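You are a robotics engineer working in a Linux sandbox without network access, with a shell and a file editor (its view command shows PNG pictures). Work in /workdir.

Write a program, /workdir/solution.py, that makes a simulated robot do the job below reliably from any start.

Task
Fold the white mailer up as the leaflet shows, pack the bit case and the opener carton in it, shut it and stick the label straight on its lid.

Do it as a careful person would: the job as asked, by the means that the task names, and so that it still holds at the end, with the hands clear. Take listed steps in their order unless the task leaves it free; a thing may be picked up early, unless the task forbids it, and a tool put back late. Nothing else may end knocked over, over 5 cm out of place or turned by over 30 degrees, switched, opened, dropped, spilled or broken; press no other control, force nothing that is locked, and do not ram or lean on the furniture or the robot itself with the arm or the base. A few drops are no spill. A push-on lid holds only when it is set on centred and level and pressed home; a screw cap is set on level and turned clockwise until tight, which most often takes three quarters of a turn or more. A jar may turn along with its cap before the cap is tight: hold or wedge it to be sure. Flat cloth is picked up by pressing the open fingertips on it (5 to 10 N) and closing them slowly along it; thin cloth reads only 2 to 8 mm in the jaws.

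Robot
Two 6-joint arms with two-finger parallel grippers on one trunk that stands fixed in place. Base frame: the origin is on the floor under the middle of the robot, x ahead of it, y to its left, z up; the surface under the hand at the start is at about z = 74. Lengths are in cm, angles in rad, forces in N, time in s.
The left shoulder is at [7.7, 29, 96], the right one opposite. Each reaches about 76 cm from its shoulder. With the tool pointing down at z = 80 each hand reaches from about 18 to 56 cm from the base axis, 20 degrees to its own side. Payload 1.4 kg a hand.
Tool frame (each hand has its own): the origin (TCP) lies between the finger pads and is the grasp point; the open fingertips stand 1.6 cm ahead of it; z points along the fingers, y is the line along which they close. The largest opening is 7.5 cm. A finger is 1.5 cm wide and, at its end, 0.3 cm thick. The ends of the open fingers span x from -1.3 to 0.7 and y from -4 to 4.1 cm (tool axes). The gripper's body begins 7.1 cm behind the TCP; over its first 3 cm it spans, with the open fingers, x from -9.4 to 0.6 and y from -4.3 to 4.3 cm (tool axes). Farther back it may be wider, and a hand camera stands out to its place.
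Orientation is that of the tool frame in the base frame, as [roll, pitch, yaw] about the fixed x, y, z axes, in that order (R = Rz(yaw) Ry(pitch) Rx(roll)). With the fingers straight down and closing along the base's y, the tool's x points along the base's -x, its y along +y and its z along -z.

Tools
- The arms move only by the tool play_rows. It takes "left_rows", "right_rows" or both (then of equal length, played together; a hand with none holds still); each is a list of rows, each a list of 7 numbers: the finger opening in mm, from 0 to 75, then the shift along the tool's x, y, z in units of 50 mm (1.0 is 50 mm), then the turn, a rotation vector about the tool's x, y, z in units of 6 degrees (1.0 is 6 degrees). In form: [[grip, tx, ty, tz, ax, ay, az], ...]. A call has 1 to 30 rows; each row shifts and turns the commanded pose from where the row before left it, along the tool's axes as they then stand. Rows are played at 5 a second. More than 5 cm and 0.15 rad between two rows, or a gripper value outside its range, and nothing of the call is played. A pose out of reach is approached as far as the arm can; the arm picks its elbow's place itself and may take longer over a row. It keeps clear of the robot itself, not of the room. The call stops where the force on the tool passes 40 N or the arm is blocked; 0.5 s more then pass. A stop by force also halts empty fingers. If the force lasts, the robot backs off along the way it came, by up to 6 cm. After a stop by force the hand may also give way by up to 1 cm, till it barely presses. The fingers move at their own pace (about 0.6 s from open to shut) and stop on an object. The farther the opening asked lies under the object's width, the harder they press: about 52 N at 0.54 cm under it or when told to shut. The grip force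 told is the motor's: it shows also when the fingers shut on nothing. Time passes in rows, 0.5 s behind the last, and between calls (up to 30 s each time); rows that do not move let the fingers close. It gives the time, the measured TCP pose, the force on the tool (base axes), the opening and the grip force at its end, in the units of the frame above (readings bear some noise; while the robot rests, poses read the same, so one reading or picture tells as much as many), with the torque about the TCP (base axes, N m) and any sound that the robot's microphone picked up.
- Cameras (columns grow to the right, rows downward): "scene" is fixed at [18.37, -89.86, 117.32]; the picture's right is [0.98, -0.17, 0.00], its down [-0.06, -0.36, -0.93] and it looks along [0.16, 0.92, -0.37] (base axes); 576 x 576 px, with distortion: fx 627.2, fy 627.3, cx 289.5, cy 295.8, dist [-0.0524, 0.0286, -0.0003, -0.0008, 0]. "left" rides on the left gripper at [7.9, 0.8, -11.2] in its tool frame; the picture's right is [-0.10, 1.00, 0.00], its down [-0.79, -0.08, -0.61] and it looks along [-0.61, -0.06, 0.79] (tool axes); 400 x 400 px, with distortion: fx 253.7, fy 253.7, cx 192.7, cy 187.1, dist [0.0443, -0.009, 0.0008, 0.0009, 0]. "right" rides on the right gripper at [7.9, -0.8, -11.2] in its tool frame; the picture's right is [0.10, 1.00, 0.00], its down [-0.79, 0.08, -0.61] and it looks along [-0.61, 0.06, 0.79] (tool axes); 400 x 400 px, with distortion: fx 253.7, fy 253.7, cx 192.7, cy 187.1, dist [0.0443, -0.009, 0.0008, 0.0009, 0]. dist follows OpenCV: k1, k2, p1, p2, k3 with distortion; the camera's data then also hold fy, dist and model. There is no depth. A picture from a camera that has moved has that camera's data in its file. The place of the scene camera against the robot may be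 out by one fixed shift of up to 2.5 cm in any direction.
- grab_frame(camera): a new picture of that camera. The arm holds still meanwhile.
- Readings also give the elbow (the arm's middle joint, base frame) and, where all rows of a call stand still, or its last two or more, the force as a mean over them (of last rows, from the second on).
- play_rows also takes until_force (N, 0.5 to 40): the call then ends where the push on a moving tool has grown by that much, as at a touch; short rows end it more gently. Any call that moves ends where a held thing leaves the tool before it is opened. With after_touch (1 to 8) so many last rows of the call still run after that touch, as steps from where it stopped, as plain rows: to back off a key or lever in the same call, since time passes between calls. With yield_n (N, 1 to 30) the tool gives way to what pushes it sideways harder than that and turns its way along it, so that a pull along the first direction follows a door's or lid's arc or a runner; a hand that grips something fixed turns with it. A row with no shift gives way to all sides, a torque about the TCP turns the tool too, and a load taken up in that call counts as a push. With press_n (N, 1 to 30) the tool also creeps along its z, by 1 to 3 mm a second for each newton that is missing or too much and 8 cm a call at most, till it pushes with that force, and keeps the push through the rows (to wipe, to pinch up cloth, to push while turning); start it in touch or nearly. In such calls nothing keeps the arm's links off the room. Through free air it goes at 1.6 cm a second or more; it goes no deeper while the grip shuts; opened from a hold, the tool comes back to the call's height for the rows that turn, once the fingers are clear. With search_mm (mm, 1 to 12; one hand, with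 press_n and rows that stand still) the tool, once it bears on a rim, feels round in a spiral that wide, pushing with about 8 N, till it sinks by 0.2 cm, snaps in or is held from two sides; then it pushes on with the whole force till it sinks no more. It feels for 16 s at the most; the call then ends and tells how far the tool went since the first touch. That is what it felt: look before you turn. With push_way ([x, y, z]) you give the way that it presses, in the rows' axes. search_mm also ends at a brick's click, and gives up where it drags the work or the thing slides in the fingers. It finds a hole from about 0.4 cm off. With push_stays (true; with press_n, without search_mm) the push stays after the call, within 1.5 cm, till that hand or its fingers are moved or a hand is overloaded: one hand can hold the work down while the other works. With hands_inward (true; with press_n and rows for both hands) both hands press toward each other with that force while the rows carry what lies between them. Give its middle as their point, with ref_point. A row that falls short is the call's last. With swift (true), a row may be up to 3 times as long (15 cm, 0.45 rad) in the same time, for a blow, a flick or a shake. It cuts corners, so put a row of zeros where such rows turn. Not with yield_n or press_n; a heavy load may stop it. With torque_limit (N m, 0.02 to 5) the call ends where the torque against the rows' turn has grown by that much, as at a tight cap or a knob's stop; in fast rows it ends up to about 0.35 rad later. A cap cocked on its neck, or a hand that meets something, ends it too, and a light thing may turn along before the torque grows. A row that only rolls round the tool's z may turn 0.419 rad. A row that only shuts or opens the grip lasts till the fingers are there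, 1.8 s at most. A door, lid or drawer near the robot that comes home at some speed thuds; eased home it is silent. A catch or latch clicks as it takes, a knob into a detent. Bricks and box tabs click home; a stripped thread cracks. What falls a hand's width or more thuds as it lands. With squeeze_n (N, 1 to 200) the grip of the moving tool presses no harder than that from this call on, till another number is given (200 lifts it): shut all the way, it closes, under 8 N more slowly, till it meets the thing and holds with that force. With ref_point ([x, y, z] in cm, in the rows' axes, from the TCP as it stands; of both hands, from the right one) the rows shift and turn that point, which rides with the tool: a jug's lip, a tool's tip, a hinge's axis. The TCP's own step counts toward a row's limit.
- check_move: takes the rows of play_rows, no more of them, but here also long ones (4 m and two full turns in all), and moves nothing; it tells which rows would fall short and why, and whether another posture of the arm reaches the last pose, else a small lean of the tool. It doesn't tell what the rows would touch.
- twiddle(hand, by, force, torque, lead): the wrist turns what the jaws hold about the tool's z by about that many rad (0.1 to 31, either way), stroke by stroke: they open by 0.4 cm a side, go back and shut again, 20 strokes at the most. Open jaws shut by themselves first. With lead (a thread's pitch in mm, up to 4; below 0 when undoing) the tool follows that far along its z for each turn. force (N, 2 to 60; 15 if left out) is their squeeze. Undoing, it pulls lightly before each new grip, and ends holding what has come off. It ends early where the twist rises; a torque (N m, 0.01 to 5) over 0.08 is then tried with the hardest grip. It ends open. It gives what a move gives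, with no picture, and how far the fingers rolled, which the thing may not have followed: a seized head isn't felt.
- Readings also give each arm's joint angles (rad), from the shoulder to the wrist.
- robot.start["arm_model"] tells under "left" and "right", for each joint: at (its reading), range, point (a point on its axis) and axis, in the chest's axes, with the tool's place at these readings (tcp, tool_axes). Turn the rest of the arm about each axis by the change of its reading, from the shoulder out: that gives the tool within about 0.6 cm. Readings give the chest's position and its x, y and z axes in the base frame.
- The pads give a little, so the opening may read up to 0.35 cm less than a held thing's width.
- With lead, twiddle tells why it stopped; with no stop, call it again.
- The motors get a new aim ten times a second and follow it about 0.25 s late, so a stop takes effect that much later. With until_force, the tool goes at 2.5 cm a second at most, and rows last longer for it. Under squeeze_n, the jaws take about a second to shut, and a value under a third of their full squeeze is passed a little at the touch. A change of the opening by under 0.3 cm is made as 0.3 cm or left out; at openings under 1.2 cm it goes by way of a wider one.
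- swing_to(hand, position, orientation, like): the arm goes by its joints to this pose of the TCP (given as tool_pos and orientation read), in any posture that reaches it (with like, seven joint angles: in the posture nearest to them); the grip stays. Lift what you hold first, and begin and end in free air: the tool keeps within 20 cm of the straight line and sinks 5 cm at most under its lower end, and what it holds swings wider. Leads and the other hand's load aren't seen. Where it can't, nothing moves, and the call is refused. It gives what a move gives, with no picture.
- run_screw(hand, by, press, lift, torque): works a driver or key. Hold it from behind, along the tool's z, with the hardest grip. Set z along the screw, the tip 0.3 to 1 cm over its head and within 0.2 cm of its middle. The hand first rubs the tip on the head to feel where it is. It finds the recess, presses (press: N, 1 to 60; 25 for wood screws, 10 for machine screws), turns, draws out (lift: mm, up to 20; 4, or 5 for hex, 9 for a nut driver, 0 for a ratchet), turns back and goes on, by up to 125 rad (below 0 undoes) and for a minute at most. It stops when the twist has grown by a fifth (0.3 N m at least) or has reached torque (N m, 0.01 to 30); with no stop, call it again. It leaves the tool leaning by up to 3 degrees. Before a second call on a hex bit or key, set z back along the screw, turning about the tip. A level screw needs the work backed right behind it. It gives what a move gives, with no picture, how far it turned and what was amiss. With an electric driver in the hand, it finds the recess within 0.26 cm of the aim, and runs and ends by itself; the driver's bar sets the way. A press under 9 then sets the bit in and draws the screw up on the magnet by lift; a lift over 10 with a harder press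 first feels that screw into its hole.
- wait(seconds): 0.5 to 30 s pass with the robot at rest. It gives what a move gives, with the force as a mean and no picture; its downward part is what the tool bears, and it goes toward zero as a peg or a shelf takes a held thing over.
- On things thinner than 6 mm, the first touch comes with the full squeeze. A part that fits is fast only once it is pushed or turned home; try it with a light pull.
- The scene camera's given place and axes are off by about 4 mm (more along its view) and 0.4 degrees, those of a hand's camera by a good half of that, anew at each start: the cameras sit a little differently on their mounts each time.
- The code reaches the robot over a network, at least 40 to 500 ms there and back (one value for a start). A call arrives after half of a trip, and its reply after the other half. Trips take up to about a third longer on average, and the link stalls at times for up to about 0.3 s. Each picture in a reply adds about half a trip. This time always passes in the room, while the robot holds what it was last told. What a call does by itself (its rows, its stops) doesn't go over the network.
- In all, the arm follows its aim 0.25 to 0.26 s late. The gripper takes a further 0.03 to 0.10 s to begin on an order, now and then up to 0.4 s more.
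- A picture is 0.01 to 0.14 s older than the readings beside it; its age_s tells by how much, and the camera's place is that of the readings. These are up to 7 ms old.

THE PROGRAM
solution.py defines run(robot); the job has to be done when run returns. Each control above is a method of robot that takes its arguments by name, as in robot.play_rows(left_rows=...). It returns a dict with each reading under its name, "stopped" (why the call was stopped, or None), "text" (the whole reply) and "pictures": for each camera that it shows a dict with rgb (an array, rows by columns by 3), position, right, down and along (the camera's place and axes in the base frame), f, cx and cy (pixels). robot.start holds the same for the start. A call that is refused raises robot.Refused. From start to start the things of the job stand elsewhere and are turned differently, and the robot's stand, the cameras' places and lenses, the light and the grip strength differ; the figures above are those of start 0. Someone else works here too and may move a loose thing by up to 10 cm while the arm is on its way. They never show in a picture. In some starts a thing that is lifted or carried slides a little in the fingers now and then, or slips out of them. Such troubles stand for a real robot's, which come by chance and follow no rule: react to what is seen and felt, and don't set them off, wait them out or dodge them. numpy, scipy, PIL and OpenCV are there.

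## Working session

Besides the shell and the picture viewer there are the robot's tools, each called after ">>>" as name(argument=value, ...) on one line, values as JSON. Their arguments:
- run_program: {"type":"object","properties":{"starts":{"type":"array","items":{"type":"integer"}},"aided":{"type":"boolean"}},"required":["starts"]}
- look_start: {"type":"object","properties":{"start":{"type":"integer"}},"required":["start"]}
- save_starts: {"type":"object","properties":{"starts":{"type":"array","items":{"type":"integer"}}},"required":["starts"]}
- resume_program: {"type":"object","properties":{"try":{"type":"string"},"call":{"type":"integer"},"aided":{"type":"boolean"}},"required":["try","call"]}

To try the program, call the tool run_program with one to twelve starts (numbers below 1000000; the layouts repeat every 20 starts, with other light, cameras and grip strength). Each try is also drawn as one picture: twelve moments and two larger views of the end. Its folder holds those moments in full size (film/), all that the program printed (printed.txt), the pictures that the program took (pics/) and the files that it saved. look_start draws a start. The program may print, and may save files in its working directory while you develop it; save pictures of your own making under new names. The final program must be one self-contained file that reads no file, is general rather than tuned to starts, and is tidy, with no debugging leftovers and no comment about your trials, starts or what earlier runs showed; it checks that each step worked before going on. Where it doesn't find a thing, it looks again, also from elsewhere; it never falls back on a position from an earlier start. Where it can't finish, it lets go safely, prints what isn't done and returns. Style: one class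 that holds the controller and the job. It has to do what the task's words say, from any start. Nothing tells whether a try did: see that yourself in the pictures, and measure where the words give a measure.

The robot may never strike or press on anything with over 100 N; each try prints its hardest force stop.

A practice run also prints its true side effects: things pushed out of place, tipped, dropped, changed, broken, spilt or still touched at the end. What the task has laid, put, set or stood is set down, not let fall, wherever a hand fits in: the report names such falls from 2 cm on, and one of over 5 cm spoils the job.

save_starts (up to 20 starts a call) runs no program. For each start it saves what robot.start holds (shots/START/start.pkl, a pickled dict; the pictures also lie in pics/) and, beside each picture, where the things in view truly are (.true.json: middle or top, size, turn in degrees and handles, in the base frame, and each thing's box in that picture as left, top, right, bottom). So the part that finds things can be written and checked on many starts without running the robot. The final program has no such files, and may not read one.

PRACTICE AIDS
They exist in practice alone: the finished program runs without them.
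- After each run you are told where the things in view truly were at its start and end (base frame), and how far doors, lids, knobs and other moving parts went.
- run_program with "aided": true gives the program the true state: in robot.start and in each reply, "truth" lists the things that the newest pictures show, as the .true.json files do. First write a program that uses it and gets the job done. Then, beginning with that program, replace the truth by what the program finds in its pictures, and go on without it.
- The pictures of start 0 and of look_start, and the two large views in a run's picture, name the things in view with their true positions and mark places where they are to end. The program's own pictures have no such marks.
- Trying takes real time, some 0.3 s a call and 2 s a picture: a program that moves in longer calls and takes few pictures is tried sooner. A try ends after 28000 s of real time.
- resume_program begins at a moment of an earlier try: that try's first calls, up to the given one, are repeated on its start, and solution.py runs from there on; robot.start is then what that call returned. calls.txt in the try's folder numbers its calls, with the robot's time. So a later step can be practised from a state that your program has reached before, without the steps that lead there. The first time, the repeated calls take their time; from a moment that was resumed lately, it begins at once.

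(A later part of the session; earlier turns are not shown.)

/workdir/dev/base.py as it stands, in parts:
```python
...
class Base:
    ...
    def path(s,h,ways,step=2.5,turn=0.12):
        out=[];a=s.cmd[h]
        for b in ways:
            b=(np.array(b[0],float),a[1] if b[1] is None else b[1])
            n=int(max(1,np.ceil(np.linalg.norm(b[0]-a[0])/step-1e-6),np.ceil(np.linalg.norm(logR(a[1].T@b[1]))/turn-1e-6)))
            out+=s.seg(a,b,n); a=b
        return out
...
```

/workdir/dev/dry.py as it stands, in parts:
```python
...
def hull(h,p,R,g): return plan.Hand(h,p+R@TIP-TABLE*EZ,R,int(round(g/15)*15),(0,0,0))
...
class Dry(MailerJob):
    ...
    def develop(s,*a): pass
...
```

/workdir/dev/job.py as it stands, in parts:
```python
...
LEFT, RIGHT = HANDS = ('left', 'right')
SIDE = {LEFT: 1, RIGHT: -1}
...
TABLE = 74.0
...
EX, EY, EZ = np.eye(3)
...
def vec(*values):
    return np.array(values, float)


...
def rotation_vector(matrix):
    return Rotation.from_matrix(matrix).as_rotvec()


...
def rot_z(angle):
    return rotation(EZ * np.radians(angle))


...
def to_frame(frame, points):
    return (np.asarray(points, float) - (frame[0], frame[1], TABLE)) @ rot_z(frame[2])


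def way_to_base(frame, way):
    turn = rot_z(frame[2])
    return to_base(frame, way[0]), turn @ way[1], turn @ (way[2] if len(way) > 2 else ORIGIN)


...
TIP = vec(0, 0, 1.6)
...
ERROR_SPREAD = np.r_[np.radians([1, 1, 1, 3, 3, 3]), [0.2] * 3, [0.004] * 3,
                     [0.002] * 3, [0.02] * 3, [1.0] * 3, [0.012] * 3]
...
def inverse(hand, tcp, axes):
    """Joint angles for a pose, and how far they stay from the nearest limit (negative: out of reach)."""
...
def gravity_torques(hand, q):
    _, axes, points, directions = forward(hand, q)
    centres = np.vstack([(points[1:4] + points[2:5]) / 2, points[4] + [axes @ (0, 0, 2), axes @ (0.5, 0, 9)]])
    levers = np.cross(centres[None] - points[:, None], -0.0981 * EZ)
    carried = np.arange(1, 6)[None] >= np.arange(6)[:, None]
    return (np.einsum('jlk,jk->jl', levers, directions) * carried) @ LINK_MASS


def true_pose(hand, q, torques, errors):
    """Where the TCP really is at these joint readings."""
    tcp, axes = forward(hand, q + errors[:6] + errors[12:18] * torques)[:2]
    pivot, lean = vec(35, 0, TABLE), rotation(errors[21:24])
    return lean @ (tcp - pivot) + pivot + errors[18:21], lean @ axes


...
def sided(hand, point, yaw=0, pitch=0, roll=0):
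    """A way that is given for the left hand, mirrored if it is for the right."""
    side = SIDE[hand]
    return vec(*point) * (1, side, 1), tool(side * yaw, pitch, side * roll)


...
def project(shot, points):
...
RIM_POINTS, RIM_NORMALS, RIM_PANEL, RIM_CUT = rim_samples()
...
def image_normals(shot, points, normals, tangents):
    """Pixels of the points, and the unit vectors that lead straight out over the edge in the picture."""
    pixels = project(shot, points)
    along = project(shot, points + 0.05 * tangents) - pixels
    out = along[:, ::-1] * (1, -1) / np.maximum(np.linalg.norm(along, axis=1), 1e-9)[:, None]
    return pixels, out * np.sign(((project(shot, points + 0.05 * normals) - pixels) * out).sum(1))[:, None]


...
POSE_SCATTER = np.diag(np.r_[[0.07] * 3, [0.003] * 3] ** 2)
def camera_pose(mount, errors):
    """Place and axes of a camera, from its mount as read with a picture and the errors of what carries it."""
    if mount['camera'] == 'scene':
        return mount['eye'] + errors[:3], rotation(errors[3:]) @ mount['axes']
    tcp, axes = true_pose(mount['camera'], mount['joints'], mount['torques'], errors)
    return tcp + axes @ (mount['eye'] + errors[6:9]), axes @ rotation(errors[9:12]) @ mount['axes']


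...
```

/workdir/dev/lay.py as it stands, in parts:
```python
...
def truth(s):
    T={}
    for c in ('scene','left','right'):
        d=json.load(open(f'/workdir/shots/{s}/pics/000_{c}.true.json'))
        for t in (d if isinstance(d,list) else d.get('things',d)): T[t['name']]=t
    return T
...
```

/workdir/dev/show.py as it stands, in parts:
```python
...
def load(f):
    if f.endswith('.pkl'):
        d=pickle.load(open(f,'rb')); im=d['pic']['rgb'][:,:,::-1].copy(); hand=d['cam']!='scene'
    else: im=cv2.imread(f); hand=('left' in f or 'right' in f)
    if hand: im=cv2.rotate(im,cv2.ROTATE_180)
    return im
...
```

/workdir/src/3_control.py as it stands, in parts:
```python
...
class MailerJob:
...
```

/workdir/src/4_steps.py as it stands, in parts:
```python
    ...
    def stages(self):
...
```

```bash
cd /workdir && cat dev/dry.py; cat src/0_* 2>/dev/null
```

```text
"""dry run: reach and clearance of every row over the 20 layouts"""
import sys; sys.path.insert(0,'/workdir/dev')
import numpy as np, pickle, job, collections
from job import *
import plan
from lay import truth
np.set_printoptions(suppress=True,precision=1,linewidth=200)
EASEL=[((57.5,17),(61.4,-24)),((57.9,15),(62.5,-27)),((69.6,12),(61.4,-28.6)),((72.5,16),(70.4,-28)),((62.9,40),(65,-2.5)),((56.8,17),(69,-23.6)),((68.6,21),(78.6,-19)),((67.5,13),(68,-29)),((59,3),(64.6,-39)),((66,1.4),(69.6,-41)),((62.5,19),(60,-24)),((67,29),(76,-12)),((75,41),(72.5,-1)),((60,13),(63.6,-30)),((59.3,14),(60,-28.6)),((74.6,11),(70,-31)),((61,16),(65.7,-27.5)),((64,21),(60,-22)),((60,16),(64.3,-26)),((75,16),(68,-27))]
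def hull(h,p,R,g): return plan.Hand(h,p+R@TIP-TABLE*EZ,R,int(round(g/15)*15),(0,0,0))
def boxdist(P,frame,half,top):
    Q=(P-[frame[0],frame[1],0])@rot_z(frame[2]); return np.maximum(np.maximum(np.abs(Q[:,0])-half[0],np.abs(Q[:,1])-half[1]),Q[:,2]-top).min()
class Dry(MailerJob):
    def __init__(s,n,every=2):
        st=pickle.load(open(f'/workdir/shots/{n}/start.pkl','rb')); s.T=T=truth(n); s.n=n; s.every=every
        class Rb: start=st
        super().__init__(Rb); m=T['white mailer']; s.true0=vec(*m['centre'][:2],wrap(m['yaw']+90,180))
        s.items={k:vec(*T[k]['centre'][:2],T[k]['yaw']) for k in ITEMS}; l=T['label']; s.lab=vec(*l['centre'][:2],l['yaw']+90)
        s.feeder=vec(*to_base(s.lab,(4.3,0,0))[:2],s.lab[2]); s.worst={}; s.stage=''; s.rows=collections.Counter(); s.calls=0; s.poses=[]; s.busy=None; s.hulls={}; s.time=0
    def read_pose(s,h): return s.commanded[h] if h in s.commanded else super().read_pose(h)
    def note(s,kind,v,info):
        k=(s.stage,kind)
        if v<s.worst.get(k,(99,))[0]: s.worst[k]=(round(float(v),1),s.n,info)
    def play(s,path,**o):
        s.calls+=1; s.time+=0.8
        import inspect; ln=[f.lineno for f in inspect.stack()[1:7] if f.function not in('move','go','both','fly','press','set_grip','pinch','withdraw')][0]
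        for i,poses in enumerate(path):
            n=len(list(s.rows_to(poses).values())[0]); s.rows[s.stage]+=n; s.time+=0.2*n
            for h,(p,R) in poses.items():
                q,m=inverse(h,p,R); j=np.argmin(np.minimum(q-JOINT_RANGE[:,0],JOINT_RANGE[:,1]-q)); s.note('reach',np.degrees(m),f'{h[0]}{ln}:{i}/{len(path)}j{j+1}')
                if i==len(path)-1: s.poses.append((s.stage,h,p,R))
            if i%s.every and i!=len(path)-1: continue
            for h in HANDS:
                if h in poses or h not in s.hulls: s.hulls[h]=hull(h,*s.commanded[h],s.grips[h])
            for h in poses:
                a=s.hulls[h]; P=np.vstack(a.P); tag=f'{h[0]}{ln}:{i}/{len(path)}'; W=np.vstack(a.P[:13])
                s.note('plate',np.maximum(W[:,0]-16,W[:,2]-12.5).min()+0.8,tag); s.note('table',np.vstack(a.P[6:])[:,2].min(),tag)
                if s.stage!='label' or h==LEFT: s.note('feeder',boxdist(P,s.feeder,(6.7,6),7.5),tag)
                else: s.note('feeder',boxdist(np.vstack(a.P[6:]),s.feeder,(6,6),7.5),tag)
                A,B=np.array(EASEL[s.n],float); t=(B-A)/np.linalg.norm(B-A); u=(P[:,:2]-A)@t; d=(P[:,:2]-A)@[t[1],-t[0]]+0.3*P[:,2]
                s.note('easel',np.maximum(np.maximum(d,np.maximum(-u,u-np.linalg.norm(B-A))),P[:,2]-30).min(),tag)
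                for k,f in s.items.items():
                    if k!=s.busy: s.note('item',boxdist(P,f,ITEMS[k][0]/2,1.9),tag)
            P=np.vstack(s.hulls[RIGHT].P); Q=np.vstack(s.hulls[LEFT].P)
            if P[:,1].max()>Q[:,1].min()-3: s.note('hands',s.hulls[LEFT].dist(P[P[:,1]>Q[:,1].min()-3])[0],f'{ln}:{i}/{len(path)}')
    def holds(s,*a): return True
    def opening(s,h): return 4.8
    def wait(s,t): s.time+=t
    def look(s,*a,**k): pass
    def develop(s,*a): pass
    def find_blank(s,*a): s.box=s.true0.copy()
    def survey(s,stations):
        frame = vec(np.clip(s.box[0], 30, 36), np.clip(s.box[1], -8, 8), 0)
        for st in stations: s.both(lambda hand: s.swing(hand, sided(hand, *st), frame),grip=75, step=4, free=True, frame=frame)
    def find_item(s,n): return s.items[n].copy()
    def find_label(s): return s.lab.copy()
    def pick(s,name,*a): s.busy=name; super().pick(name,*a)
    def set_down(s,name,axes,frame,level):
        super().set_down(name,axes,frame,level); s.busy=None
        if level: s.items.pop(name)
        else: s.items[name]=frame.copy()
LIMIT=dict(reach=10,plate=1.5,table=1,feeder=2,easel=2,item=1,hands=1.5)
def run(starts,upto=None,cls=Dry,every=2,quiet=False):
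    W=collections.defaultdict(list)
    for n in starts:
        d=cls(n,every)
        for name,f in d.stages():
            d.stage=name; f()
            if name==upto: break
        for k,v in d.worst.items(): W[k].append(v)
    if not quiet:
        print('time',round(d.time),'calls',d.calls,dict(d.rows))
        for k,v in W.items():
            bad=sorted(x for x in v if x[0]<LIMIT[k[1]])
            if bad: print(k,len(bad),*[f'{a}@{b}[{c}]' for a,b,c in bad[:5]])
    return d,W
if __name__=='__main__':
    run(eval(sys.argv[1]),sys.argv[2] if len(sys.argv)>2 else None)
```

```bash
cd /workdir && cat dev/plan.py dev/lay.py dev/bm.py; cat tmp/t_cal.py; cat dev/exp.py
```

```text
from bm import *
from base import ori
import itertools,functools
np.set_printoptions(suppress=True,precision=1,linewidth=200)
def surf(a,d=1.2):
    Hh=ConvexHull(a); out=[]
    for t in Hh.simplices:
        A,B,C=a[t]; n=int(max(np.linalg.norm(B-A),np.linalg.norm(C-A),np.linalg.norm(C-B))/d)+1
        out+=[A+(B-A)*i/n+(C-A)*j/n for i in range(n+1) for j in range(n+1-i)]
    out=np.array(out); _,k=np.unique(np.round(out/d*1.3),axis=0,return_index=True)
    return np.vstack([a,out[k]])
def eqs(a): return np.unique(ConvexHull(a).equations.round(4),axis=0)
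@functools.lru_cache(None)
def local(h,g):
    R=DOWN; p=np.array([30,20.*SG[h],85]); P=hand(h,p,R,g/10); q=aik(h,p,R)[0]; Fr=fr(h,q,p,R)
    L=[(a-Fr[k][1])@Fr[k][0] for a,k in zip(P,KK)]
    return [eqs(a) for a in L],[surf(a) for a in L]
KK=[0]*10+[1,1,1,2]
def fr(h,q,p,R):
    _,_,P,A=afk(h,q,True); s=SG[h]
    d=P[3]-P[2]; d/=np.linalg.norm(d)
    return [(R,p),(np.c_[A[4]*s,A[3],np.cross(A[4]*s,A[3])],P[4]),(np.c_[d,A[3],np.cross(d,A[3])],P[2])]
class Hand:
    def __init__(s,h,tip,o,g,box):
        Q=Rz(box[2]); s.c=np.array([box[0],box[1],74.]); s.Q=Q; R=Q@o; p=s.c+Q@np.array(tip,float)-R@[0,0,1.6]
        s.q,s.m=aik(h,p,R); s.E,s.S=local(h,g); s.F=[(Q.T@a,Q.T@(b-s.c)) for a,b in fr(h,s.q,p,R)]
        s.P=[a@s.F[k][0].T+s.F[k][1] for a,k in zip(s.S,KK)]
    def dist(s,X,skip=()):
        Y=[(X-t)@R for R,t in s.F]
        return min(((Y[k]@e[:,:3].T+e[:,3]).max(1).min(),PN[i]) for i,(e,k) in enumerate(zip(s.E,KK)) if i not in skip)
    def world(s,feeder=None):
        B=np.vstack([s.P[i] for i in range(6,14)]); W=np.vstack(s.P[:13])@s.Q.T+s.c
        out=[(np.maximum(16-0+0*W[:,0],0).max()*0+np.maximum(W[:,0]-16,W[:,2]-86.5).min()+0.8,'plate'),(B[:,2].min(),'table')]
        A=np.vstack(s.P)
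        if feeder is not None: out.append((np.maximum(np.maximum(A[:,1]-feeder[1],feeder[0]-A[:,0]),A[:,2]-7.5).min(),'feeder'))
        return min(out)
def cloud(A,skip=()):
    F=frames(A); return np.vstack([DENSE[n][::2]@F[n][0].T+F[n][1] for n in PAN if n not in skip])
BOXES=[(35,-9,0),(35,4,0)]
def rate(h,cases,o,g=0,boxes=BOXES,feeder=None,cap=9):
    """cases: (tip,A,touched panels,other hand (h,tip,o,g) or None)"""
    out=[]
    for box in boxes:
        for tip,A,touch,oth in cases:
            a=Hand(h,tip,o,g,box); out.append((a.m*10,'reach'))
            if a.m<0: return out[-1]
            out.append(a.world(feeder))
            if out[-1][0]<cap-9: return out[-1]
            key=(tuple(A.items()),touch)
            if key not in CL: CL[key]=(cloud(A,touch),cloud(A,[n for n in PAN if n not in touch]) if touch else None)
            X,T=CL[key]; d=a.dist(X[X[:,2]>0.3]) if (X[:,2]>0.3).any() else (9,''); out.append((d[0]-0.13,'box-'+d[1]))
            if T is not None: d=a.dist(T,(0,1,3,4)); out.append((d[0]+0.5,'own-'+d[1]))
            if oth:
                k=(oth[0],tuple(oth[1]),oth[2].tobytes(),oth[3],box)
                if k not in CL: CL[k]=np.vstack(Hand(*oth,box).P)
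                d=a.dist(CL[k]); out.append((d[0]-1,'hand-'+d[1]))
    return min(out)
CL={}
def search(h,cases,Y=range(-150,151,30),P=range(-30,46,15),Rr=range(-60,61,15),n=6,**kw):
    res=[]
    for y,p,r in itertools.product(Y,P,Rr):
        res.append((*rate(h,cases,ori(y,p,r),**kw),(y,p,r)))
    res.sort(key=lambda t:-t[0])
    print('  '.join(f'{t[2]} {t[0]:.1f} {t[1]};' for t in res[:n])); return res
def draw(items,f='/workdir/tmp/a.png',box=(35,-3,0)):
    rows=[]
    for A,hs in items:
        ob=[(p,(235,235,235)) for p in panels(A).values()]
        for h,tip,o,g in hs:
            Q=Rz(box[2]); c=np.array([box[0],box[1],74.]); R=Q@o
            ob+=[((a-c)@Q,(80,160,255) if h=='left' else (255,170,90)) for a in hand(h,c+Q@np.array(tip,float)-R@[0,0,1.6],R,g/10)]
        rows.append(render(ob,k=6,size=340))
    cv2.imwrite(f,np.vstack(rows))
L,R='left','right'
import sys; sys.path.insert(0,'/workdir/dev')
from flat import *
import pickle,json,glob
def truth(s):
    T={}
    for c in ('scene','left','right'):
        d=json.load(open(f'/workdir/shots/{s}/pics/000_{c}.true.json'))
        for t in (d if isinstance(d,list) else d.get('things',d)): T[t['name']]=t
    return T
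def rect(t):
    a,b=t['size'][:2]; return np.array([[a,b,0],[a,-b,0],[-a,-b,0],[-a,b,0]])/2@Rz(t['yaw']).T+t['centre']
if __name__=='__main__':
  ims=[]
  for s in range(20):
    T=truth(s); m=T['white mailer']; c=np.array([*m['centre'][:2],74]); a=(m['yaw']+180)%180-90
    im=np.full((260,380,3),255,np.uint8); k=3.2
    px=lambda P:np.c_[190-P[:,1]*k,260-P[:,0]*k].astype(np.int32)
    cv2.polylines(im,[px(np.c_[POLY,np.zeros(len(POLY))]@Rz(a).T+c)],True,(0,0,0))
    txt=[]
    for n,col in (('bit case',(0,150,0)),('opener carton',(0,100,255)),('label',(255,0,0))):
        if n in T:
            cv2.polylines(im,[px(rect(T[n]))],True,col); txt.append((n[:3],((T[n]['centre']-c)@Rz(a))[:2].round(),round(T[n]['yaw']-a)))
    if 'label' in T:
        l=T['label']; f=dict(size=[12,11.8],yaw=l['yaw'],centre=np.array(l['centre'])+Rz(l['yaw'])@[0,4.3,0]); cv2.polylines(im,[px(rect(f))],True,(80,80,80))
    cv2.line(im,(0,int(260-14*k)),(380,int(260-14*k)),(0,0,255)); cv2.line(im,(0,int(260-38*k)),(380,int(260-38*k)),(200,200,255)); cv2.line(im,(190,0),(190,260),(200,200,255))
    cv2.putText(im,f'{s} x{c[0]:.0f} y{c[1]:.0f} a{a:.0f}',(3,14),0,0.5,(0,0,0),1); cv2.rectangle(im,(0,0),(379,259),(0,0,0)); ims.append(im); print(s,c[:2],a,*txt)
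  cv2.imwrite('/workdir/tmp/a.png',np.vstack([np.hstack(ims[i:i+5]) for i in range(0,20,5)]))
from hm import *
def sym(p): return p+[(x,-y) for x,y in p[::-1]]
PAN={'base':(None,None,None,sym([(-5.4,9.33),(5.4,9.33)])),
 'front':('base',(-5.4,0),(0,1),sym([(-11.6,9.0),(-5.4,9.0)])),
 'back':('base',(5.4,0),(0,-1),sym([(5.4,9.0),(11.72,9.0)])),
 'lid':('back',(11.72,0),(0,-1),sym([(11.72,8.15),(22.15,8.15)])),
 'tuck':('lid',(22.15,0),(0,-1),sym([(22.15,7.75),(25.6,7.75),(26.7,7.45),(27.55,6.6),(27.85,5.5)]))}
for n,s in (('L',1),('R',-1)):
    m=lambda p:[(x,s*y) for x,y in p]
    PAN[n+'fear']=('front',(0,s*9.0),(s,0),m([(-11.45,9),(-11.35,11.3),(-9.95,13.75),(-6.1,13.75),(-5.75,13.4),(-5.75,9)]))
    PAN[n+'bear']=('back',(0,s*9.0),(s,0),m([(11.55,9),(11.4,11.4),(9.95,13.75),(6.1,13.75),(5.75,13.4),(5.75,9)]))
    PAN[n+'wing']=('lid',(0,s*8.15),(s,0),m([(12.05,8.15),(12.05,9.0),(12.35,9.9),(13.1,11.0),(14.4,12.2),(16.5,13.5),(19.6,13.5),(21.55,8.15)]))
    PAN[n+'outer']=('base',(0,s*9.33),(s,0),m([(-5.55,9.33),(-5.55,15.65),(5.55,15.65),(5.55,9.33)]))
    PAN[n+'top']=(n+'outer',(0,s*15.65),(s,0),m([(-5.2,15.65),(-5.2,16.32),(5.2,16.32),(5.2,15.65)]))
    PAN[n+'inner']=(n+'top',(0,s*16.32),(s,0),m([(-5.2,16.32),(-4.85,22.25),(4.85,22.25),(5.2,16.32)]))
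NAME={'front':'front wall','back':'back wall','lid':'lid','tuck':'tuck flap'}
for n,w in (('L','left '),('R','right ')):
    NAME.update({n+'fear':w+'front ear',n+'bear':w+'back ear',n+'wing':w+'lid wing',n+'outer':w+'outer wall',n+'top':w+'wall top',n+'inner':w+'inner wall'})
def frames(A):
    F={}
    for n,(par,o,ax,_) in PAN.items():
        if par is None: F[n]=(np.eye(3),np.zeros(3)); continue
        Q=axrot(np.array([*ax,0.]),np.radians(A.get(n,0))); o=np.array([*o,0.13]); R,t=F[par]
        F[n]=(R@Q,R@(o-Q@o)+t)
    return F
def pt(A,n,p):
    R,t=frames(A)[n]; return R@np.array(p,float)+t
def panels(A):
    F=frames(A)
    return {n:np.array([(x,y,z) for x,y in PAN[n][3] for z in (0,0.26)])@F[n][0].T+F[n][1] for n in PAN}
def _dense(poly):
    P=np.array(poly,float);out=[]
    for a,b in zip(P,np.roll(P,-1,0)):
        k=int(np.linalg.norm(b-a)/0.3)+1; out+=[a+(b-a)*i/k for i in range(k)]
    g=np.mgrid[-12:28:0.4,-23:23:0.4].reshape(2,-1).T
    out+=[q for q in g if cv2.pointPolygonTest(P.astype(np.float32),(float(q[0]),float(q[1])),False)>0]
    return np.c_[out,np.full(len(out),0.13)]
DENSE={n:_dense(PAN[n][3]) for n in PAN}
PN=['tip','mid','fin','tip','mid','fin','body','j6','stalk','cam','j5','brk','j4','fore']
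def clear(parts,A,lim=0.6):
    F=frames(A); out={}
    E=[ConvexHull(a).equations for a in parts]
    for n in PAN:
        P=DENSE[n]@F[n][0].T+F[n][1]
        d=[((P@e[:,:3].T+e[:,3]).max(1)).min()-0.13 for e in E]; i=int(np.argmin(d))
        if d[i]<lim: out[n]=(PN[i],round(d[i],1))
    return out
def hh(p1,p2):
    best=(9,)
    for A,B,sw in ((p1,p2,0),(p2,p1,1)):
        for i,a in enumerate(A):
            e=ConvexHull(a).equations
            for j,b in enumerate(B):
                P=np.concatenate([b*(1-t)+np.roll(b,k,0)*t for t in (0,.33,.66) for k in (1,2,4,len(b)//2)])
                d=(P@e[:,:3].T+e[:,3]).max(1).min()
                if d<best[0]: best=(round(d,1),)+((PN[j],PN[i]) if sw else (PN[i],PN[j]))
    return best
def render(objs,views=((-90,0),(180,0),(180,90),(140,30)),k=8,size=440,centre=(2,0,9)):
    """objs: (points,colour); view: azimuth of the eye, elevation"""
    ims=[]
    for az,el in views:
        e=Rz(az)@Ry(-el)@EX; r=Rz(az)@EY; u=np.cross(e,r)
        im=np.full((size,size,3),255,np.uint8); zb=np.full((size,size),-1e9)
        for P,col in objs:
            Q=np.c_[size/2+(P-centre)@r*k,size/2-(P-centre)@u*k,(P-centre)@e*k]; Hh=ConvexHull(Q)
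            for tri,eq in zip(Hh.simplices,Hh.equations):
                if eq[2]<1e-3: continue
                m=np.zeros((size,size),np.uint8); cv2.fillConvexPoly(m,np.round(Q[tri,:2]*8).astype(np.int32),1,shift=3)
                y,x=np.nonzero(m); z=np.clip(-(eq[0]*x+eq[1]*y+eq[3])/eq[2],Q[tri,2].min(),Q[tri,2].max()); w=z>zb[y,x]
                zb[y[w],x[w]]=z[w]; im[y[w],x[w]]=np.array(col)*(0.45+0.55*abs(eq[:3]@[-.35,-.45,.82]))
        ims.append(im)
    return np.hstack(ims)
import pickle,glob,time,warnings
exec(open('/workdir/src/1_geometry.py').read()); exec(open('/workdir/src/2_vision.py').read())
np.set_printoptions(suppress=True,precision=2,linewidth=200)
def mkshot(P,wood=None):
    u,_,v=np.linalg.svd(np.array([P['right'],P['down'],P['along']]).T)
    s=dict(P,eye=np.array(P['position']),axes=u@v); hue,s['light']=shades(P['rgb'])
    w=wood_hue(s,hue); s['w']=w
    s['hue']=hue-(wood if wood is not None else (w or 0)); m=(np.abs(s['hue'])<0.12)&(s['light']>np.log(35)); s['light']=s['light']-np.median(s['light'][m]); return s
if __name__=='__main__':
  import sys; sys.path.insert(0,'/workdir/dev'); from lay import truth
  for s in range(20):
    st=pickle.load(open(f'/workdir/shots/{s}/start.pkl','rb')); m=truth(s)['white mailer']; t=time.time()
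    S=[mkshot(P) for P in st['pictures'].values()]
    f,sc=match_blank(S,vec(35,-5,0),24,60)
    L=[locate_camera(x,f) for x in S]
    print(s,f-[*m['centre'][:2],wrap(m['yaw']+90,180)],round(sc),np.array([x['w'] or 9 for x in S]),[None if l is None else np.sqrt(np.diag(l[2]))[:3].max().round(2) for l in L],round(time.time()-t,1))
from base import *
import builtins,base
_log=open('log.txt','w')
def log(*a): builtins.print(*a,file=_log,flush=True)
base.print=log
def grav(h,q):
    p,R,P,A=afk(h,q,True)
    ms=[(1.4,(P[1]+P[2])/2,1),(1.0,(P[2]+P[3])/2,2),(0.45,(P[3]+P[4])/2,3),(0.4,P[4]+R@[0,0,2],4),(0.6,P[4]+R@[0.5,0,9],5)]
    return np.array([sum(np.cross(c-P[j],[0,0,-9.81*m])@A[j] for m,c,k in ms if k>=j)/100 for j in range(6)])
class Halt(Exception): pass
KJ=np.array([200,300,250,30,15,15.])
FR={0:([29.2,-3.4,74],8.6),3:([36.9,-8.0,74],-7.7),11:([37.8,2.7,74],2.8)}
class Exp(Base):
    lenient=False
    """poses are fingertip poses in the box frame"""
    def __init__(s,robot,start=0):
        super().__init__(robot); M=pickle.load(open('/workdir/tmp/models.pkl','rb')); s.x={h:M[start,h] for h in H}
        s.c=np.array(FR[start][0],float); s.a=FR[start][1]
        s.tip={h:s.where(h) for h in H}
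    def true(s,h,p,R):
        x=s.x[h]; q=aik(h,p,R)[0]; p,R=afk(h,q+x[:6]+x[12:18]*grav(h,q)); c=np.array([35,0,74.]); Q=rv(x[21:24])
        return Q@(p-c)+c+x[18:21],Q@R
    def read(s,h,p,R):
        a,A=p.copy(),R.copy()
        for i in range(4):
            b,B=s.true(h,a,A); a=a+p-b; A=R@B.T@A
        return a,A
    def where(s,h):
        p,R=s.true(h,*pose(s.r,h)); Q=Rz(-s.a)
        return Q@(p+R@[0,0,1.6]-s.c),Q@R
    def tocmd(s,h,p,R,F=None):
        R=Rz(s.a)@R; p,R=s.read(h,s.c+Rz(s.a)@p-R@[0,0,1.6],R)
        if F is None or not np.any(F): return p,R
        q=aik(h,p,R)[0]; _,_,P,A=afk(h,q,True)
        return afk(h,q+np.cross(A,p+R@[0,0,1.6]-P)@(Rz(s.a)@F)/100/KJ)
    def mk(s,h,ways,step):
        out=[];a=s.tip[h]; f0=a[2] if len(a)>2 else np.zeros(3)
        for b in ways:
            f=np.array(b[2] if len(b)>2 else [0,0,0],float)
            b=(np.array(b[0],float),a[1] if b[1] is None else b[1])
            n=int(max(1,np.ceil(np.linalg.norm(b[0]-a[0])/step-1e-6),np.ceil((np.linalg.norm(logR(a[1].T@b[1]))+0.012*np.linalg.norm(f-f0))/0.11-1e-6),np.ceil(np.linalg.norm(f-f0)/5)))
            out+=[(*w,f0+(f-f0)*(i+1)/n) for i,w in enumerate(s.seg(a,b,n))]; a=(*b,f); f0=f
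        s.tip[h]=a; out=[s.tocmd(h,*w) for w in out]
        m=min(aik(h,*w)[1] for w in out)
        if m<0.02: log('!!! reach',h,m,np.degrees(aik(h,*min(out,key=lambda w:aik(h,*w)[1]))[0]))
        return out
    def mv(s,h,*ways,g=None,step=2.5,free=False,**kw):
        if not isinstance(ways[0],tuple): ways=[(ways[0],ways[1] if len(ways)>1 else None)]
        ok=s.play({h:s.mk(h,ways,step)},{h:g},quiet=True,**kw)
        if not ok: s.tip[h]=s.where(h)
        if not ok and 'held thing' in str(s.r['stopped']): return s.mv(h,ways[-1],g=g,step=step,free=free,**kw)
        p,R=s.where(h); log(f"[{s.r['clock']:.1f}]",h,'tip',p,'err',p-s.tip[h][0],np.degrees(logR(R@s.tip[h][1].T)).round(),'F',(Rz(-s.a)@s.r[h+'_contact_force']).round(),s.r[h+'_opening'])
        if not ok and not s.lenient: raise Halt()
        if free:
            p,R=pose(s.r,h); s.cmd[h]=(s.cmd[h][0]+0.6*(p-s.cmd[h][0]),rv(0.6*logR(R@s.cmd[h][1].T))@s.cmd[h][1])
        return ok
    def d(s,h,d,**kw): return s.mv(h,s.tip[h][0]+np.array(d,float),**kw)
    def angles(s,tag=''):
        m=s.truth['white mailer']
        log('   ',tag,{n.replace('left ','L').replace('right ','R').replace(' wall',''):t['now'] for n,t in s.truth.items() if 'now' in t and abs(t['now'])>0.4},'box',Rz(-s.a)@(m['centre']-s.c),round(m['yaw']+90-s.a),m['tilt'])

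    def fin(s,p,R,side,g):
        """tip-centre position that puts the inner edge of the finger on tool side +-y at p"""
        return np.array(p,float)-R@[0,side*g/20,0]
    def hold(s,h,x,y,o,d=0.8,g=0):
        s.mv(h,[x,y,6],o,g=g,free=True)
        s.mv(h,[x,y,1.4],free=True)
        z0=max(abs(o[2,0])*0.6+abs(o[2,1])*(0.2+g/20),0)
        s.mv(h,[x,y,0.26+z0-d],step=0.4)
    def reframe(s):
        m=s.truth['white mailer']; s.c=np.array([*m['centre'][:2],74.])
        if abs(m['yaw']+90-s.a)>0.7: s.a=m['yaw']+90
        s.tip={h:s.where(h) for h in H}
```

```bash
cd /workdir && python3 -c "
import sys; sys.path.insert(0,'dev')
from lay import truth
for s in range(20):
    T=truth(s)
    m=T['white mailer']; print(s, 'M',[round(x,1) for x in m['centre'][:2]], round((m['yaw']+90+90)%180-90), 'case',[round(x,1) for x in T['bit case']['centre'][:2]], round(T['bit case']['yaw']), 'carton',[round(x,1) for x in T['opener carton']['centre'][:2]], round(T['opener carton']['yaw']), 'label',[round(x,1) for x in T['label']['centre'][:2]], round(T['label']['yaw']+90))
"; cat shots/0/pics/*scene.true.json | head -60
```

```text
0 M [29.2, -3.4] 9 case [27.1, 31.7] 56 carton [38.4, 27.7] 87 label [36.3, -43.3] -25
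1 M [26.0, -4.1] -25 case [33.3, 34.1] 139 carton [43.6, 26.9] 86 label [39.2, -40.0] 16
2 M [30.3, -7.4] 5 case [33.4, 30.1] -5 carton [50.4, 23.3] 141 label [44.4, -43.2] 22
3 M [36.9, -8.0] -8 case [37.9, 34.3] -5 carton [52.6, 39.3] 30 label [49.9, -32.7] 21
4 M [34.7, 0.9] -15 case [33.6, 46.7] 90 carton [45.9, 47.5] 102 label [46.3, -30.7] 29
5 M [28.5, -4.8] 1 case [30.5, 33.0] 9 carton [42.2, 26.2] 65 label [39.0, -30.0] -13
6 M [41.3, 2.1] -9 case [46.6, 39.4] 10 carton [61.0, 43.5] -23 label [52.9, -28.0] 4
7 M [35.2, -14.4] -4 case [37.1, 23.4] -102 carton [48.1, 13.2] 125 label [46.0, -46.6] -15
8 M [32.5, -19.2] -7 case [27.9, 25.7] 101 carton [44.0, 16.5] -174 label [36.6, -44.3] -7
9 M [33.1, -10.9] 18 case [36.1, 20.3] 162 carton [46.6, 31.9] 83 label [41.4, -47.6] 35
10 M [27.8, -0.1] -3 case [35.4, 36.3] 27 carton [41.3, 25.1] -177 label [36.3, -41.9] 15
11 M [37.8, 2.7] 3 case [37.4, 34.9] -164 carton [54.1, 35.6] -175 label [50.2, -30.5] 16
12 M [38.8, 7.4] 24 case [44.0, 38.2] -105 carton [55.4, 41.9] 43 label [48.9, -24.9] -19
13 M [29.1, -16.5] -1 case [28.8, 18.5] -10 carton [45.7, 14.4] 13 label [41.2, -51.6] 20
14 M [27.5, -1.0] -26 case [28.3, 39.4] 137 carton [44.0, 27.6] 78 label [41.6, -29.0] -10
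15 M [42.8, -1.0] 9 case [43.3, 35.4] -88 carton [55.3, 29.2] 121 label [47.6, -40.4] 31
16 M [28.6, -7.8] -14 case [32.8, 22.7] 145 carton [45.7, 32.7] 54 label [40.2, -45.8] 12
17 M [31.2, -1.3] -10 case [27.2, 28.8] -17 carton [43.7, 27.7] -177 label [44.2, -35.1] -33
18 M [32.4, -14.1] -4 case [30.2, 26.9] -120 carton [43.7, 27.2] -145 label [37.3, -42.8] 16
19 M [40.9, -11.5] 31 case [45.6, 32.1] 14 carton [52.5, 23.3] -169 label [50.0, -42.5] 25
{"time_s": 0.0, "things": [{"name": "white mailer", "centre": [29.2, -3.4, 74.1], "size": [18.6, 10.8, 0.3], "yaw": -81.0, "tilt": 0, "foot_top_z": [74.0, 74.3], "box": [215, 325, 318, 388]}, {"name": "bit case", "centre": [27.1, 31.7, 74.9], "size": [10.0, 4.8, 1.9], "yaw": 56.0, "tilt": 0, "foot_top_z": [74.0, 75.9], "box": [208, 263, 252, 288]}, {"name": "white mailer inside", "top": [29.6, -3.3, 74.3], "size": [14.2, 8.1], "yaw": -81.0}, {"name": "opener carton", "centre": [38.4, 27.7, 74.9], "size": [12.8, 4.2, 1.8], "yaw": 87.0, "tilt": 0, "foot_top_z": [74.0, 75.8], "box": [274, 265, 303, 295]}, {"name": "label", "centre": [36.3, -43.3, 81.5], "size": [5.8, 8.0, 0.0], "yaw": -115.0, "tilt": 0, "foot_top_z": [81.4, 81.6], "box": [347, 442, 440, 493]}, {"name": "white mailer left wall top", "centre": [26.8, 12.4, 74.1], "moves": "turns", "axis": [0.99, 0.15, 0.0], "pivot": [26.8, 12.1, 74.1], "now": 0.0, "shut_open": [90.0, 0.0], "box": [209, 311, 266, 319]}, {"name": "white mailer left inner wall", "centre": [26.3, 15.8, 74.1], "handles": [[25.9, 18.1, 74.1]], "moves": "turns", "axis": [0.99, 0.15, 0.0], "pivot": [26.7, 12.7, 74.1], "now": 0.0, "shut_open": [90.0, 0.0], "box": [204, 298, 265, 318]}, {"name": "white mailer right outer wall", "centre": [31.0, -15.8, 74.1], "moves": "turns", "axis": [-0.99, -0.15, 0.0],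 "pivot": [30.6, -12.6, 74.1], "now": -0.0, "shut_open": [90.0, 0.0], "box": [244, 376, 336, 413]}, {"name": "white mailer left outer wall", "centre": [27.3, 9.0, 74.1], "moves": "turns", "axis": [0.99, 0.15, 0.0], "pivot": [27.8, 5.8, 74.1], "now": -0.0, "shut_open": [90.0, 0.0], "box": [207, 312, 279, 335]}, {"name": "white mailer left back ear", "centre": [35.8, 9.1, 74.1], "handles": [[35.1, 10.8, 74.1]], "moves": "turns", "axis": [0.99, 0.15, 0.0], "pivot": [36.4, 6.8, 74.1], "now": 0.0, "shut_open": [90.0, 0.0], "box": [274, 312, 313, 326]}, {"name": "white mailer right back ear", "centre": [39.2, -13.4, 74.1], "handles": [[39.1, -15.2, 74.1]], "moves": "turns", "axis": [-0.99, -0.15, 0.0], "pivot": [39.0, -11.0, 74.1], "now": 0.0, "shut_open": [90.0, 0.0], "box": [319, 369, 362, 393]}, {"name": "white mailer right wall top", "centre": [31.6, -19.2, 74.1], "moves": "turns", "axis": [-0.99, -0.15, 0.0], "pivot": [31.5, -18.9, 74.1], "now": 0.0, "shut_open": [90.0, 0.0], "box": [259, 398, 334, 413]}, {"name": "white mailer back wall", "centre": [37.6, -2.1, 74.1], "moves": "turns", "axis": [0.15, -0.99, 0.0], "pivot": [34.5, -2.6, 74.1], "now": -0.0, "shut_open": [90.0, 0.0], "box": [279, 322, 358, 376]}, {"name": "white mailer right front ear", "centre": [22.6, -15.9, 74.1], "handles": [[23.2, -17.6, 74.1]], "moves": "turns", "axis": [-0.99, -0.15, 0.0], "pivot": [22.0, -13.6, 74.1], "now": -0.0, "shut_open": [90.0, 0.0], "box": [200, 387, 250, 412]}, {"name": "white mailer right inner wall", "centre": [32.1, -22.6, 74.1], "handles": [[32.4, -24.9, 74.1]], "moves": "turns", "axis": [-0.99, -0.15, 0.0], "pivot": [31.6, -19.5, 74.1], "now": 0.0, "shut_open": [90.0, 0.0], "box": [260, 400, 351, 440]}, {"name": "white mailer front wall", "centre": [20.8, -4.7, 74.1], "moves":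 "turns", "axis": [-0.15, 0.99, 0.0], "pivot": [23.8, -4.2, 74.1], "now": 0.0, "shut_open": [90.0, 0.0], "box": [178, 334, 244, 395]}]}
```

```bash
cd /workdir && cat > tmp/mask.py <<'E'
import pickle,numpy as np,cv2
ims=[]
for c in ('left','right'):
    A=np.array([pickle.load(open(f'/workdir/shots/{s}/start.pkl','rb'))['pictures'][c]['rgb'] for s in range(20)]).astype(float)
    ims.append(np.hstack([A[11],np.median(A,0)]))
cv2.imwrite('/workdir/tmp/a.png',(255*(np.vstack(ims)/255)**0.7)[...,::-1].astype(np.uint8))
E
python3 tmp/mask.py
```

```text
(no output)
```

View /workdir/tmp/a.png

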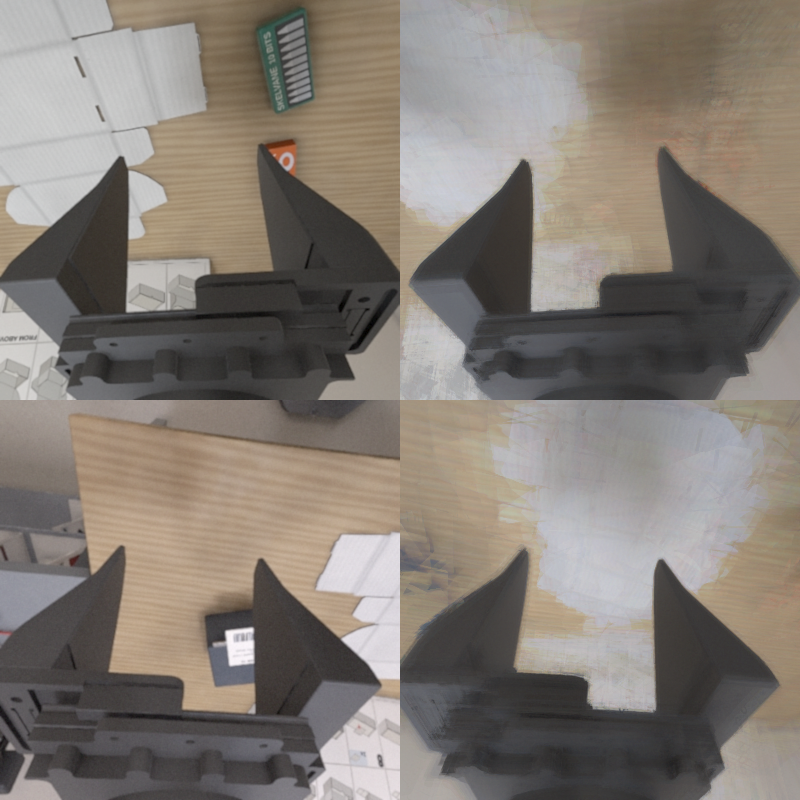

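```bash
cd /workdir && cat > tmp/design.py <<'E'
import sys; sys.path.insert(0,'/workdir/dev')
import dry, pickle, time
from dry import *
P0=pickle.load(open('/workdir/shots/11/start.pkl','rb'))
d=Dry(11,99)
MOUNT={}
for h in HANDS:
    s=MailerJob.develop(d,h,P0['pictures'][h]); MOUNT[h]=(s['mount'],{k:s[k] for k in('f','fy','cx','cy','dist')})
for name,f in d.stages(): d.stage=name; f()
work={h:[] for h in HANDS}
for st,h,p,R in d.poses:
    if st in('prepare','survey','centre') or (p+R@TIP)[2]>TABLE+(9 if st not in('wings','tuck','shut','back') else 17): continue
    work[h].append((st,inverse(h,p,R)[0]))
def tipJ(h,q):
    t=gravity_torques(h,q); f=lambda e:(lambda a:a[0]+a[1]@TIP)(true_pose(h,q,t,e))
    return np.array([(f(1e-3*u*ERROR_SPREAD)-f(0*u))/1e-3 for u in np.eye(24)]).T
WJ={h:[(st,tipJ(h,q)) for st,q in work[h]] for h in HANDS}
def free(px):
    u,v=px.T; return (u>3)&(u<397)&(v>3)&((v<150)|((u>135)&(u<255)&(v<265))|((u<120)&(v<150+(120-u)*0.95))|((u>275)&(v<140+(u-275)*0.9)))
def info(h,way,frame,box):
    """information on (24 errors, 3 frame) from one picture"""
    tip,R,_=way_to_base(frame,way); q,m=inverse(h,tip-R@TIP,R)
    mount=dict(MOUNT[h][0],joints=q,torques=gravity_torques(h,q))
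    def pose(x):
        e,a=camera_pose(mount,x[:24]*ERROR_SPREAD); b=box+x[24:]; return to_frame(b,e),rot_z(-b[2])@a
    e,a=pose(np.zeros(27)); shot=dict(MOUNT[h][1],eye=e+TABLE*EZ,axes=a)
    pts=RIM_POINTS[RIM_CUT]+TABLE*EZ; nr=RIM_NORMALS[RIM_CUT]
    ok=free(project(shot,pts))&(((pts-shot['eye'])@a)[:,2]>3)&(RIM_POINTS[RIM_CUT][:,1]*SIDE[h]>-17)
    if ok.sum()<60: return None
    pts,nr=pts[ok],nr[ok]; px,out=image_normals(shot,pts,nr,np.cross(EZ,nr))
    g=np.stack([((project(shot,pts+0.01*ax)-px)*out).sum(1)/0.01 for ax in np.eye(3)],1)
    B=np.c_[-g,np.cross(g,pts-shot['eye'])]; C=np.linalg.inv(B.T@B+np.diag(np.repeat((3,.15),3)**-2.))+POSE_SCATTER
    J=[]
    for u in np.eye(27):
        e2,a2=pose(1e-3*u); J.append(np.r_[e2-e,rotation_vector(a2@a.T)]/1e-3)
    J=np.array(J).T; return J.T@np.linalg.solve(C,J),ok.sum()
def safe(st,frames,zmin):
    for fr in frames:
        for h in HANDS:
            tip,R,_=way_to_base(fr,sided(h,*st)); p=tip-R@TIP
            if inverse(h,p,R)[1]<np.radians(13): return False
    for fr in frames:
        tip,R,_=way_to_base(fr,sided(LEFT,*st)); a=hull(LEFT,tip-R@TIP,R,75); P=np.vstack(a.P); W=np.vstack(a.P[:13])
        if P[:,1].min()<fr[1]+2 or P[:,2].min()<zmin or np.maximum(W[:,0]-16,W[:,2]-12.5).min()<2 or (P[:,0]-0.3*P[:,2]).max()>52: return False
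        if (P[:,2][P[:,1]>19+fr[1]]<10.5).any(): return False
    return True
if __name__=='__main__':
    rng=np.random.default_rng(0); out={}
    for tag,frames,boxes,zmin,N in (('wide',[vec(x,y,0) for x in(30,36) for y in(-8,8)],[(vec(30,-4,0),vec(26,-4,-25)),(vec(32.5,-8,0),vec(32.5,-19,-7)),(vec(36,-8,0),vec(41,-11,31)),(vec(36,7,0),vec(39,7,24))],9,500),
                                    ('close',[vec(x,y,0) for x in(30,36) for y in(-1.5,1.5)],[(vec(30,0,0),vec(28,0,0)),(vec(36,0,0),vec(36,0,0))],4,1200)):
        C=[]; t=time.time()
        while len(C)<N and time.time()-t<240:
            st=((int(rng.integers(-10,15)),int(rng.integers(5,26)),int(rng.integers(zmin,22))),int(rng.integers(-22,7))*5,int(rng.integers(-3,14))*5,int(rng.integers(-13,5))*5)
            if not safe(st,frames,zmin): continue
            I=[[info(h,sided(h,*st),*b) for h in HANDS] for b in boxes]
            if all(x is not None for r in I for x in r): C.append((st,I))
        print(tag,len(C)); out[tag]=C
    pickle.dump((out,WJ),open('/workdir/tmp/design.pkl','wb'))
E
cd tmp && time python3 design.py
```

```text
wide 500
close 1200
real	1m0.574s
user	1m0.305s
sys	0m0.416s
```

```bash
cd /workdir/tmp && cat > design2.py <<'E'
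import sys; sys.path.insert(0,'/workdir/dev')
from dry import *
out,WJ=pickle.load(open('design.pkl','rb'))
# params: L24, R24, frame0 3, frame1 3
def emb(h,k,I):
    ix=np.r_[np.arange(24)+24*(h==RIGHT),48+3*k+np.arange(3)]; M=np.zeros((54,54)); M[np.ix_(ix,ix)]=I; return M
def tipW(h,J,tip):
    A=np.zeros((3,54)); A[:,24*(h==RIGHT):24*(h==RIGHT)+24]=J; A[0,51]=-1; A[1,52]=-1; return A
W=sum(tipW(h,J,0).T@tipW(h,J,0) for h in HANDS for _,J in WJ[h])/sum(map(len,WJ.values()))
prior=np.diag(np.r_[np.ones(48),np.full(6,1e-3)])
M={t:[[emb(LEFT,k,r[0][0])+emb(RIGHT,k,r[1][0]) for r in I] for _,I in out[t]] for k,t in enumerate(('wide','close'))}
# wide: used for picking items on the left and touching the blank
from design import tipJ
Ww=np.zeros((54,54))
for x in(28,40,52):
  for y in(9,25,42):
    for yaw in(0,-60,40):
      for h in HANDS:
        if h==RIGHT and y>9: continue
        tip,R=sided(h,(x,y,TABLE+1),yaw,15,0); q,m=inverse(h,tip-R@TIP,R)
        if m>0:
            A=np.zeros((3,54)); A[:,24*(h==RIGHT):24*(h==RIGHT)+24]=tipJ(h,q); A[0,48]=A[1,49]=-1; A[:2,50]=np.radians([tip[1]+5,-(tip[0]-33)]); Ww+=A.T@A/27
def best(t,n,base,W):
    A=np.array(M[t]); cost=lambda S:np.sqrt(np.einsum('ij,...ji->...',W,np.linalg.inv(S))).mean(-1)
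    ch=[]
    for it in range(3*n):
        if len(ch)==n: ch.pop(0)
        c=cost(base+A[ch].sum(0)+A); c[ch]=9; ch.append(int(c.argmin()))
    print(t,n,round(c.min(),3),[out[t][i][0] for i in ch],[min(x[1] for r in out[t][i][1] for x in r) for i in ch]); return A[ch].sum(0).mean(0)
for n in(3,4,6,5): B=best('wide',n,prior,Ww)
for n in(6,8,10): C=best('close',n,prior+B,W)
S=np.linalg.inv(prior+B+C)
r=collections.defaultdict(list)
for h in HANDS:
    for st,J in WJ[h]: A=tipW(h,J,0); r[st,h].append(np.sqrt(np.diag(A@S@A.T)))
np.set_printoptions(precision=2)
for k,v in r.items(): print(k,np.max(v,0),end='; ')
E
time python3 design2.py
```

```text
wide 3 0.404 [((-4, 20, 15), 5, 0, -55), ((-4, 11, 12), -15, 40, -10), ((13, 16, 10), -110, 0, 10)] [np.int64(157), np.int64(159), np.int64(64)]
wide 4 0.345 [((3, 7, 12), -10, -10, -40), ((-10, 14, 18), -40, 40, 5), ((13, 16, 10), -110, 0, 10), ((4, 24, 13), -50, 60, 0)] [np.int64(87), np.int64(178), np.int64(64), np.int64(120)]
wide 6 0.286 [((11, 11, 10), 10, 10, 0), ((-10, 14, 18), -40, 40, 5), ((13, 16, 10), -110, 0, 10), ((4, 24, 13), -50, 60, 0), ((-6, 23, 14), 25, -10, -45), ((-2, 7, 12), -10, -15, -45)] [np.int64(84), np.int64(178), np.int64(64), np.int64(120), np.int64(194), np.int64(95)]
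wide 5 0.306 [((11, 11, 10), 10, 10, 0), ((-10, 6, 17), 0, 40, -30), ((-7, 14, 11), -90, 10, 0), ((4, 24, 13), -50, 60, 0), ((-4, 20, 15), 5, 0, -55)] [np.int64(84), np.int64(114), np.int64(96), np.int64(120), np.int64(157)]
close 6 0.118 [((7, 10, 6), -30, 50, 15), ((0, 12, 7), -100, 25, -20), ((13, 6, 9), 25, 30, -65), ((-10, 6, 11), 5, -10, -45), ((14, 17, 9), -105, -10, 0), ((6, 15, 9), 20, 65, -5)] [np.int64(123), np.int64(143), np.int64(66), np.int64(152), np.int64(73), np.int64(62)]
close 8 0.109 [((7, 10, 6), -30, 50, 15), ((0, 12, 7), -100, 25, -20), ((7, 6, 10), 25, 45, -60), ((-10, 6, 11), 5, -10, -45), ((14, 17, 9), -105, -10, 0), ((6, 15, 9), 20, 65, -5), ((-8, 21, 20), -60, 40, 20), ((12, 9, 10), -110, 40, 5)] [np.int64(123), np.int64(143), np.int64(78), np.int64(152), np.int64(73), np.int64(62), np.int64(228), np.int64(138)]
close 10 0.101 [((7, 10, 6), -30, 50, 15), ((0, 12, 7), -100, 25, -20), ((13, 6, 9), 25, 30, -65), ((-5, 8, 12), -5, -5, -65), ((14, 17, 9), -105, -10, 0), ((6, 15, 9), 20, 65, -5), ((-8, 21, 20), -60, 40, 20), ((13, 10, 12), -105, 40, 0), ((7, 6, 10), 25, 45, -60), ((-9, 8, 14), 30, 0, -5)] [np.int64(123), np.int64(143), np.int64(66), np.int64(124), np.int64(73), np.int64(62), np.int64(228), np.int64(158), np.int64(78), np.int64(175)]
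('wing', 'left') [0.05 0.07 0.07]; ('lid', 'left') [0.05 0.07 0.07]; ('back', 'left') [0.06 0.06 0.08]; ('front', 'left') [0.05 0.05 0.05]; ('left', 'left') [0.09 0.08 0.07]; ('swap', 'left') [0.07 0.05 0.06]; ('right', 'left') [0.08 0.05 0.06]; ('tuck', 'left') [0.07 0.05 0.06]; ('case', 'left') [0.09 0.08 0.06]; ('carton', 'left') [0.1  0.09 0.08]; ('wings', 'left') [0.07 0.06 0.08]; ('shut', 'left') [0.07 0.05 0.06]; ('label', 'left') [0.05 0.05 0.05]; ('wing', 'right') [0.05 0.07 0.08]; ('lid', 'right') [0.06 0.06 0.06]; ('back', 'right') [0.06 0.05 0.08]; ('front', 'right') [0.06 0.08 0.07]; ('left', 'right') [0.05 0.05 0.05]; ('swap', 'right') [0.05 0.05 0.05]; ('right', 'right') [0.06 0.07 0.08]; ('tuck', 'right') [0.07 0.05 0.06]; ('wings', 'right') [0.07 0.05 0.08]; ('shut', 'right') [0.07 0.05 0.06]; ('label', 'right') [0.09 0.08 0.09]; 
real	0m20.749s
user	0m20.024s
sys	0m0.921s
```

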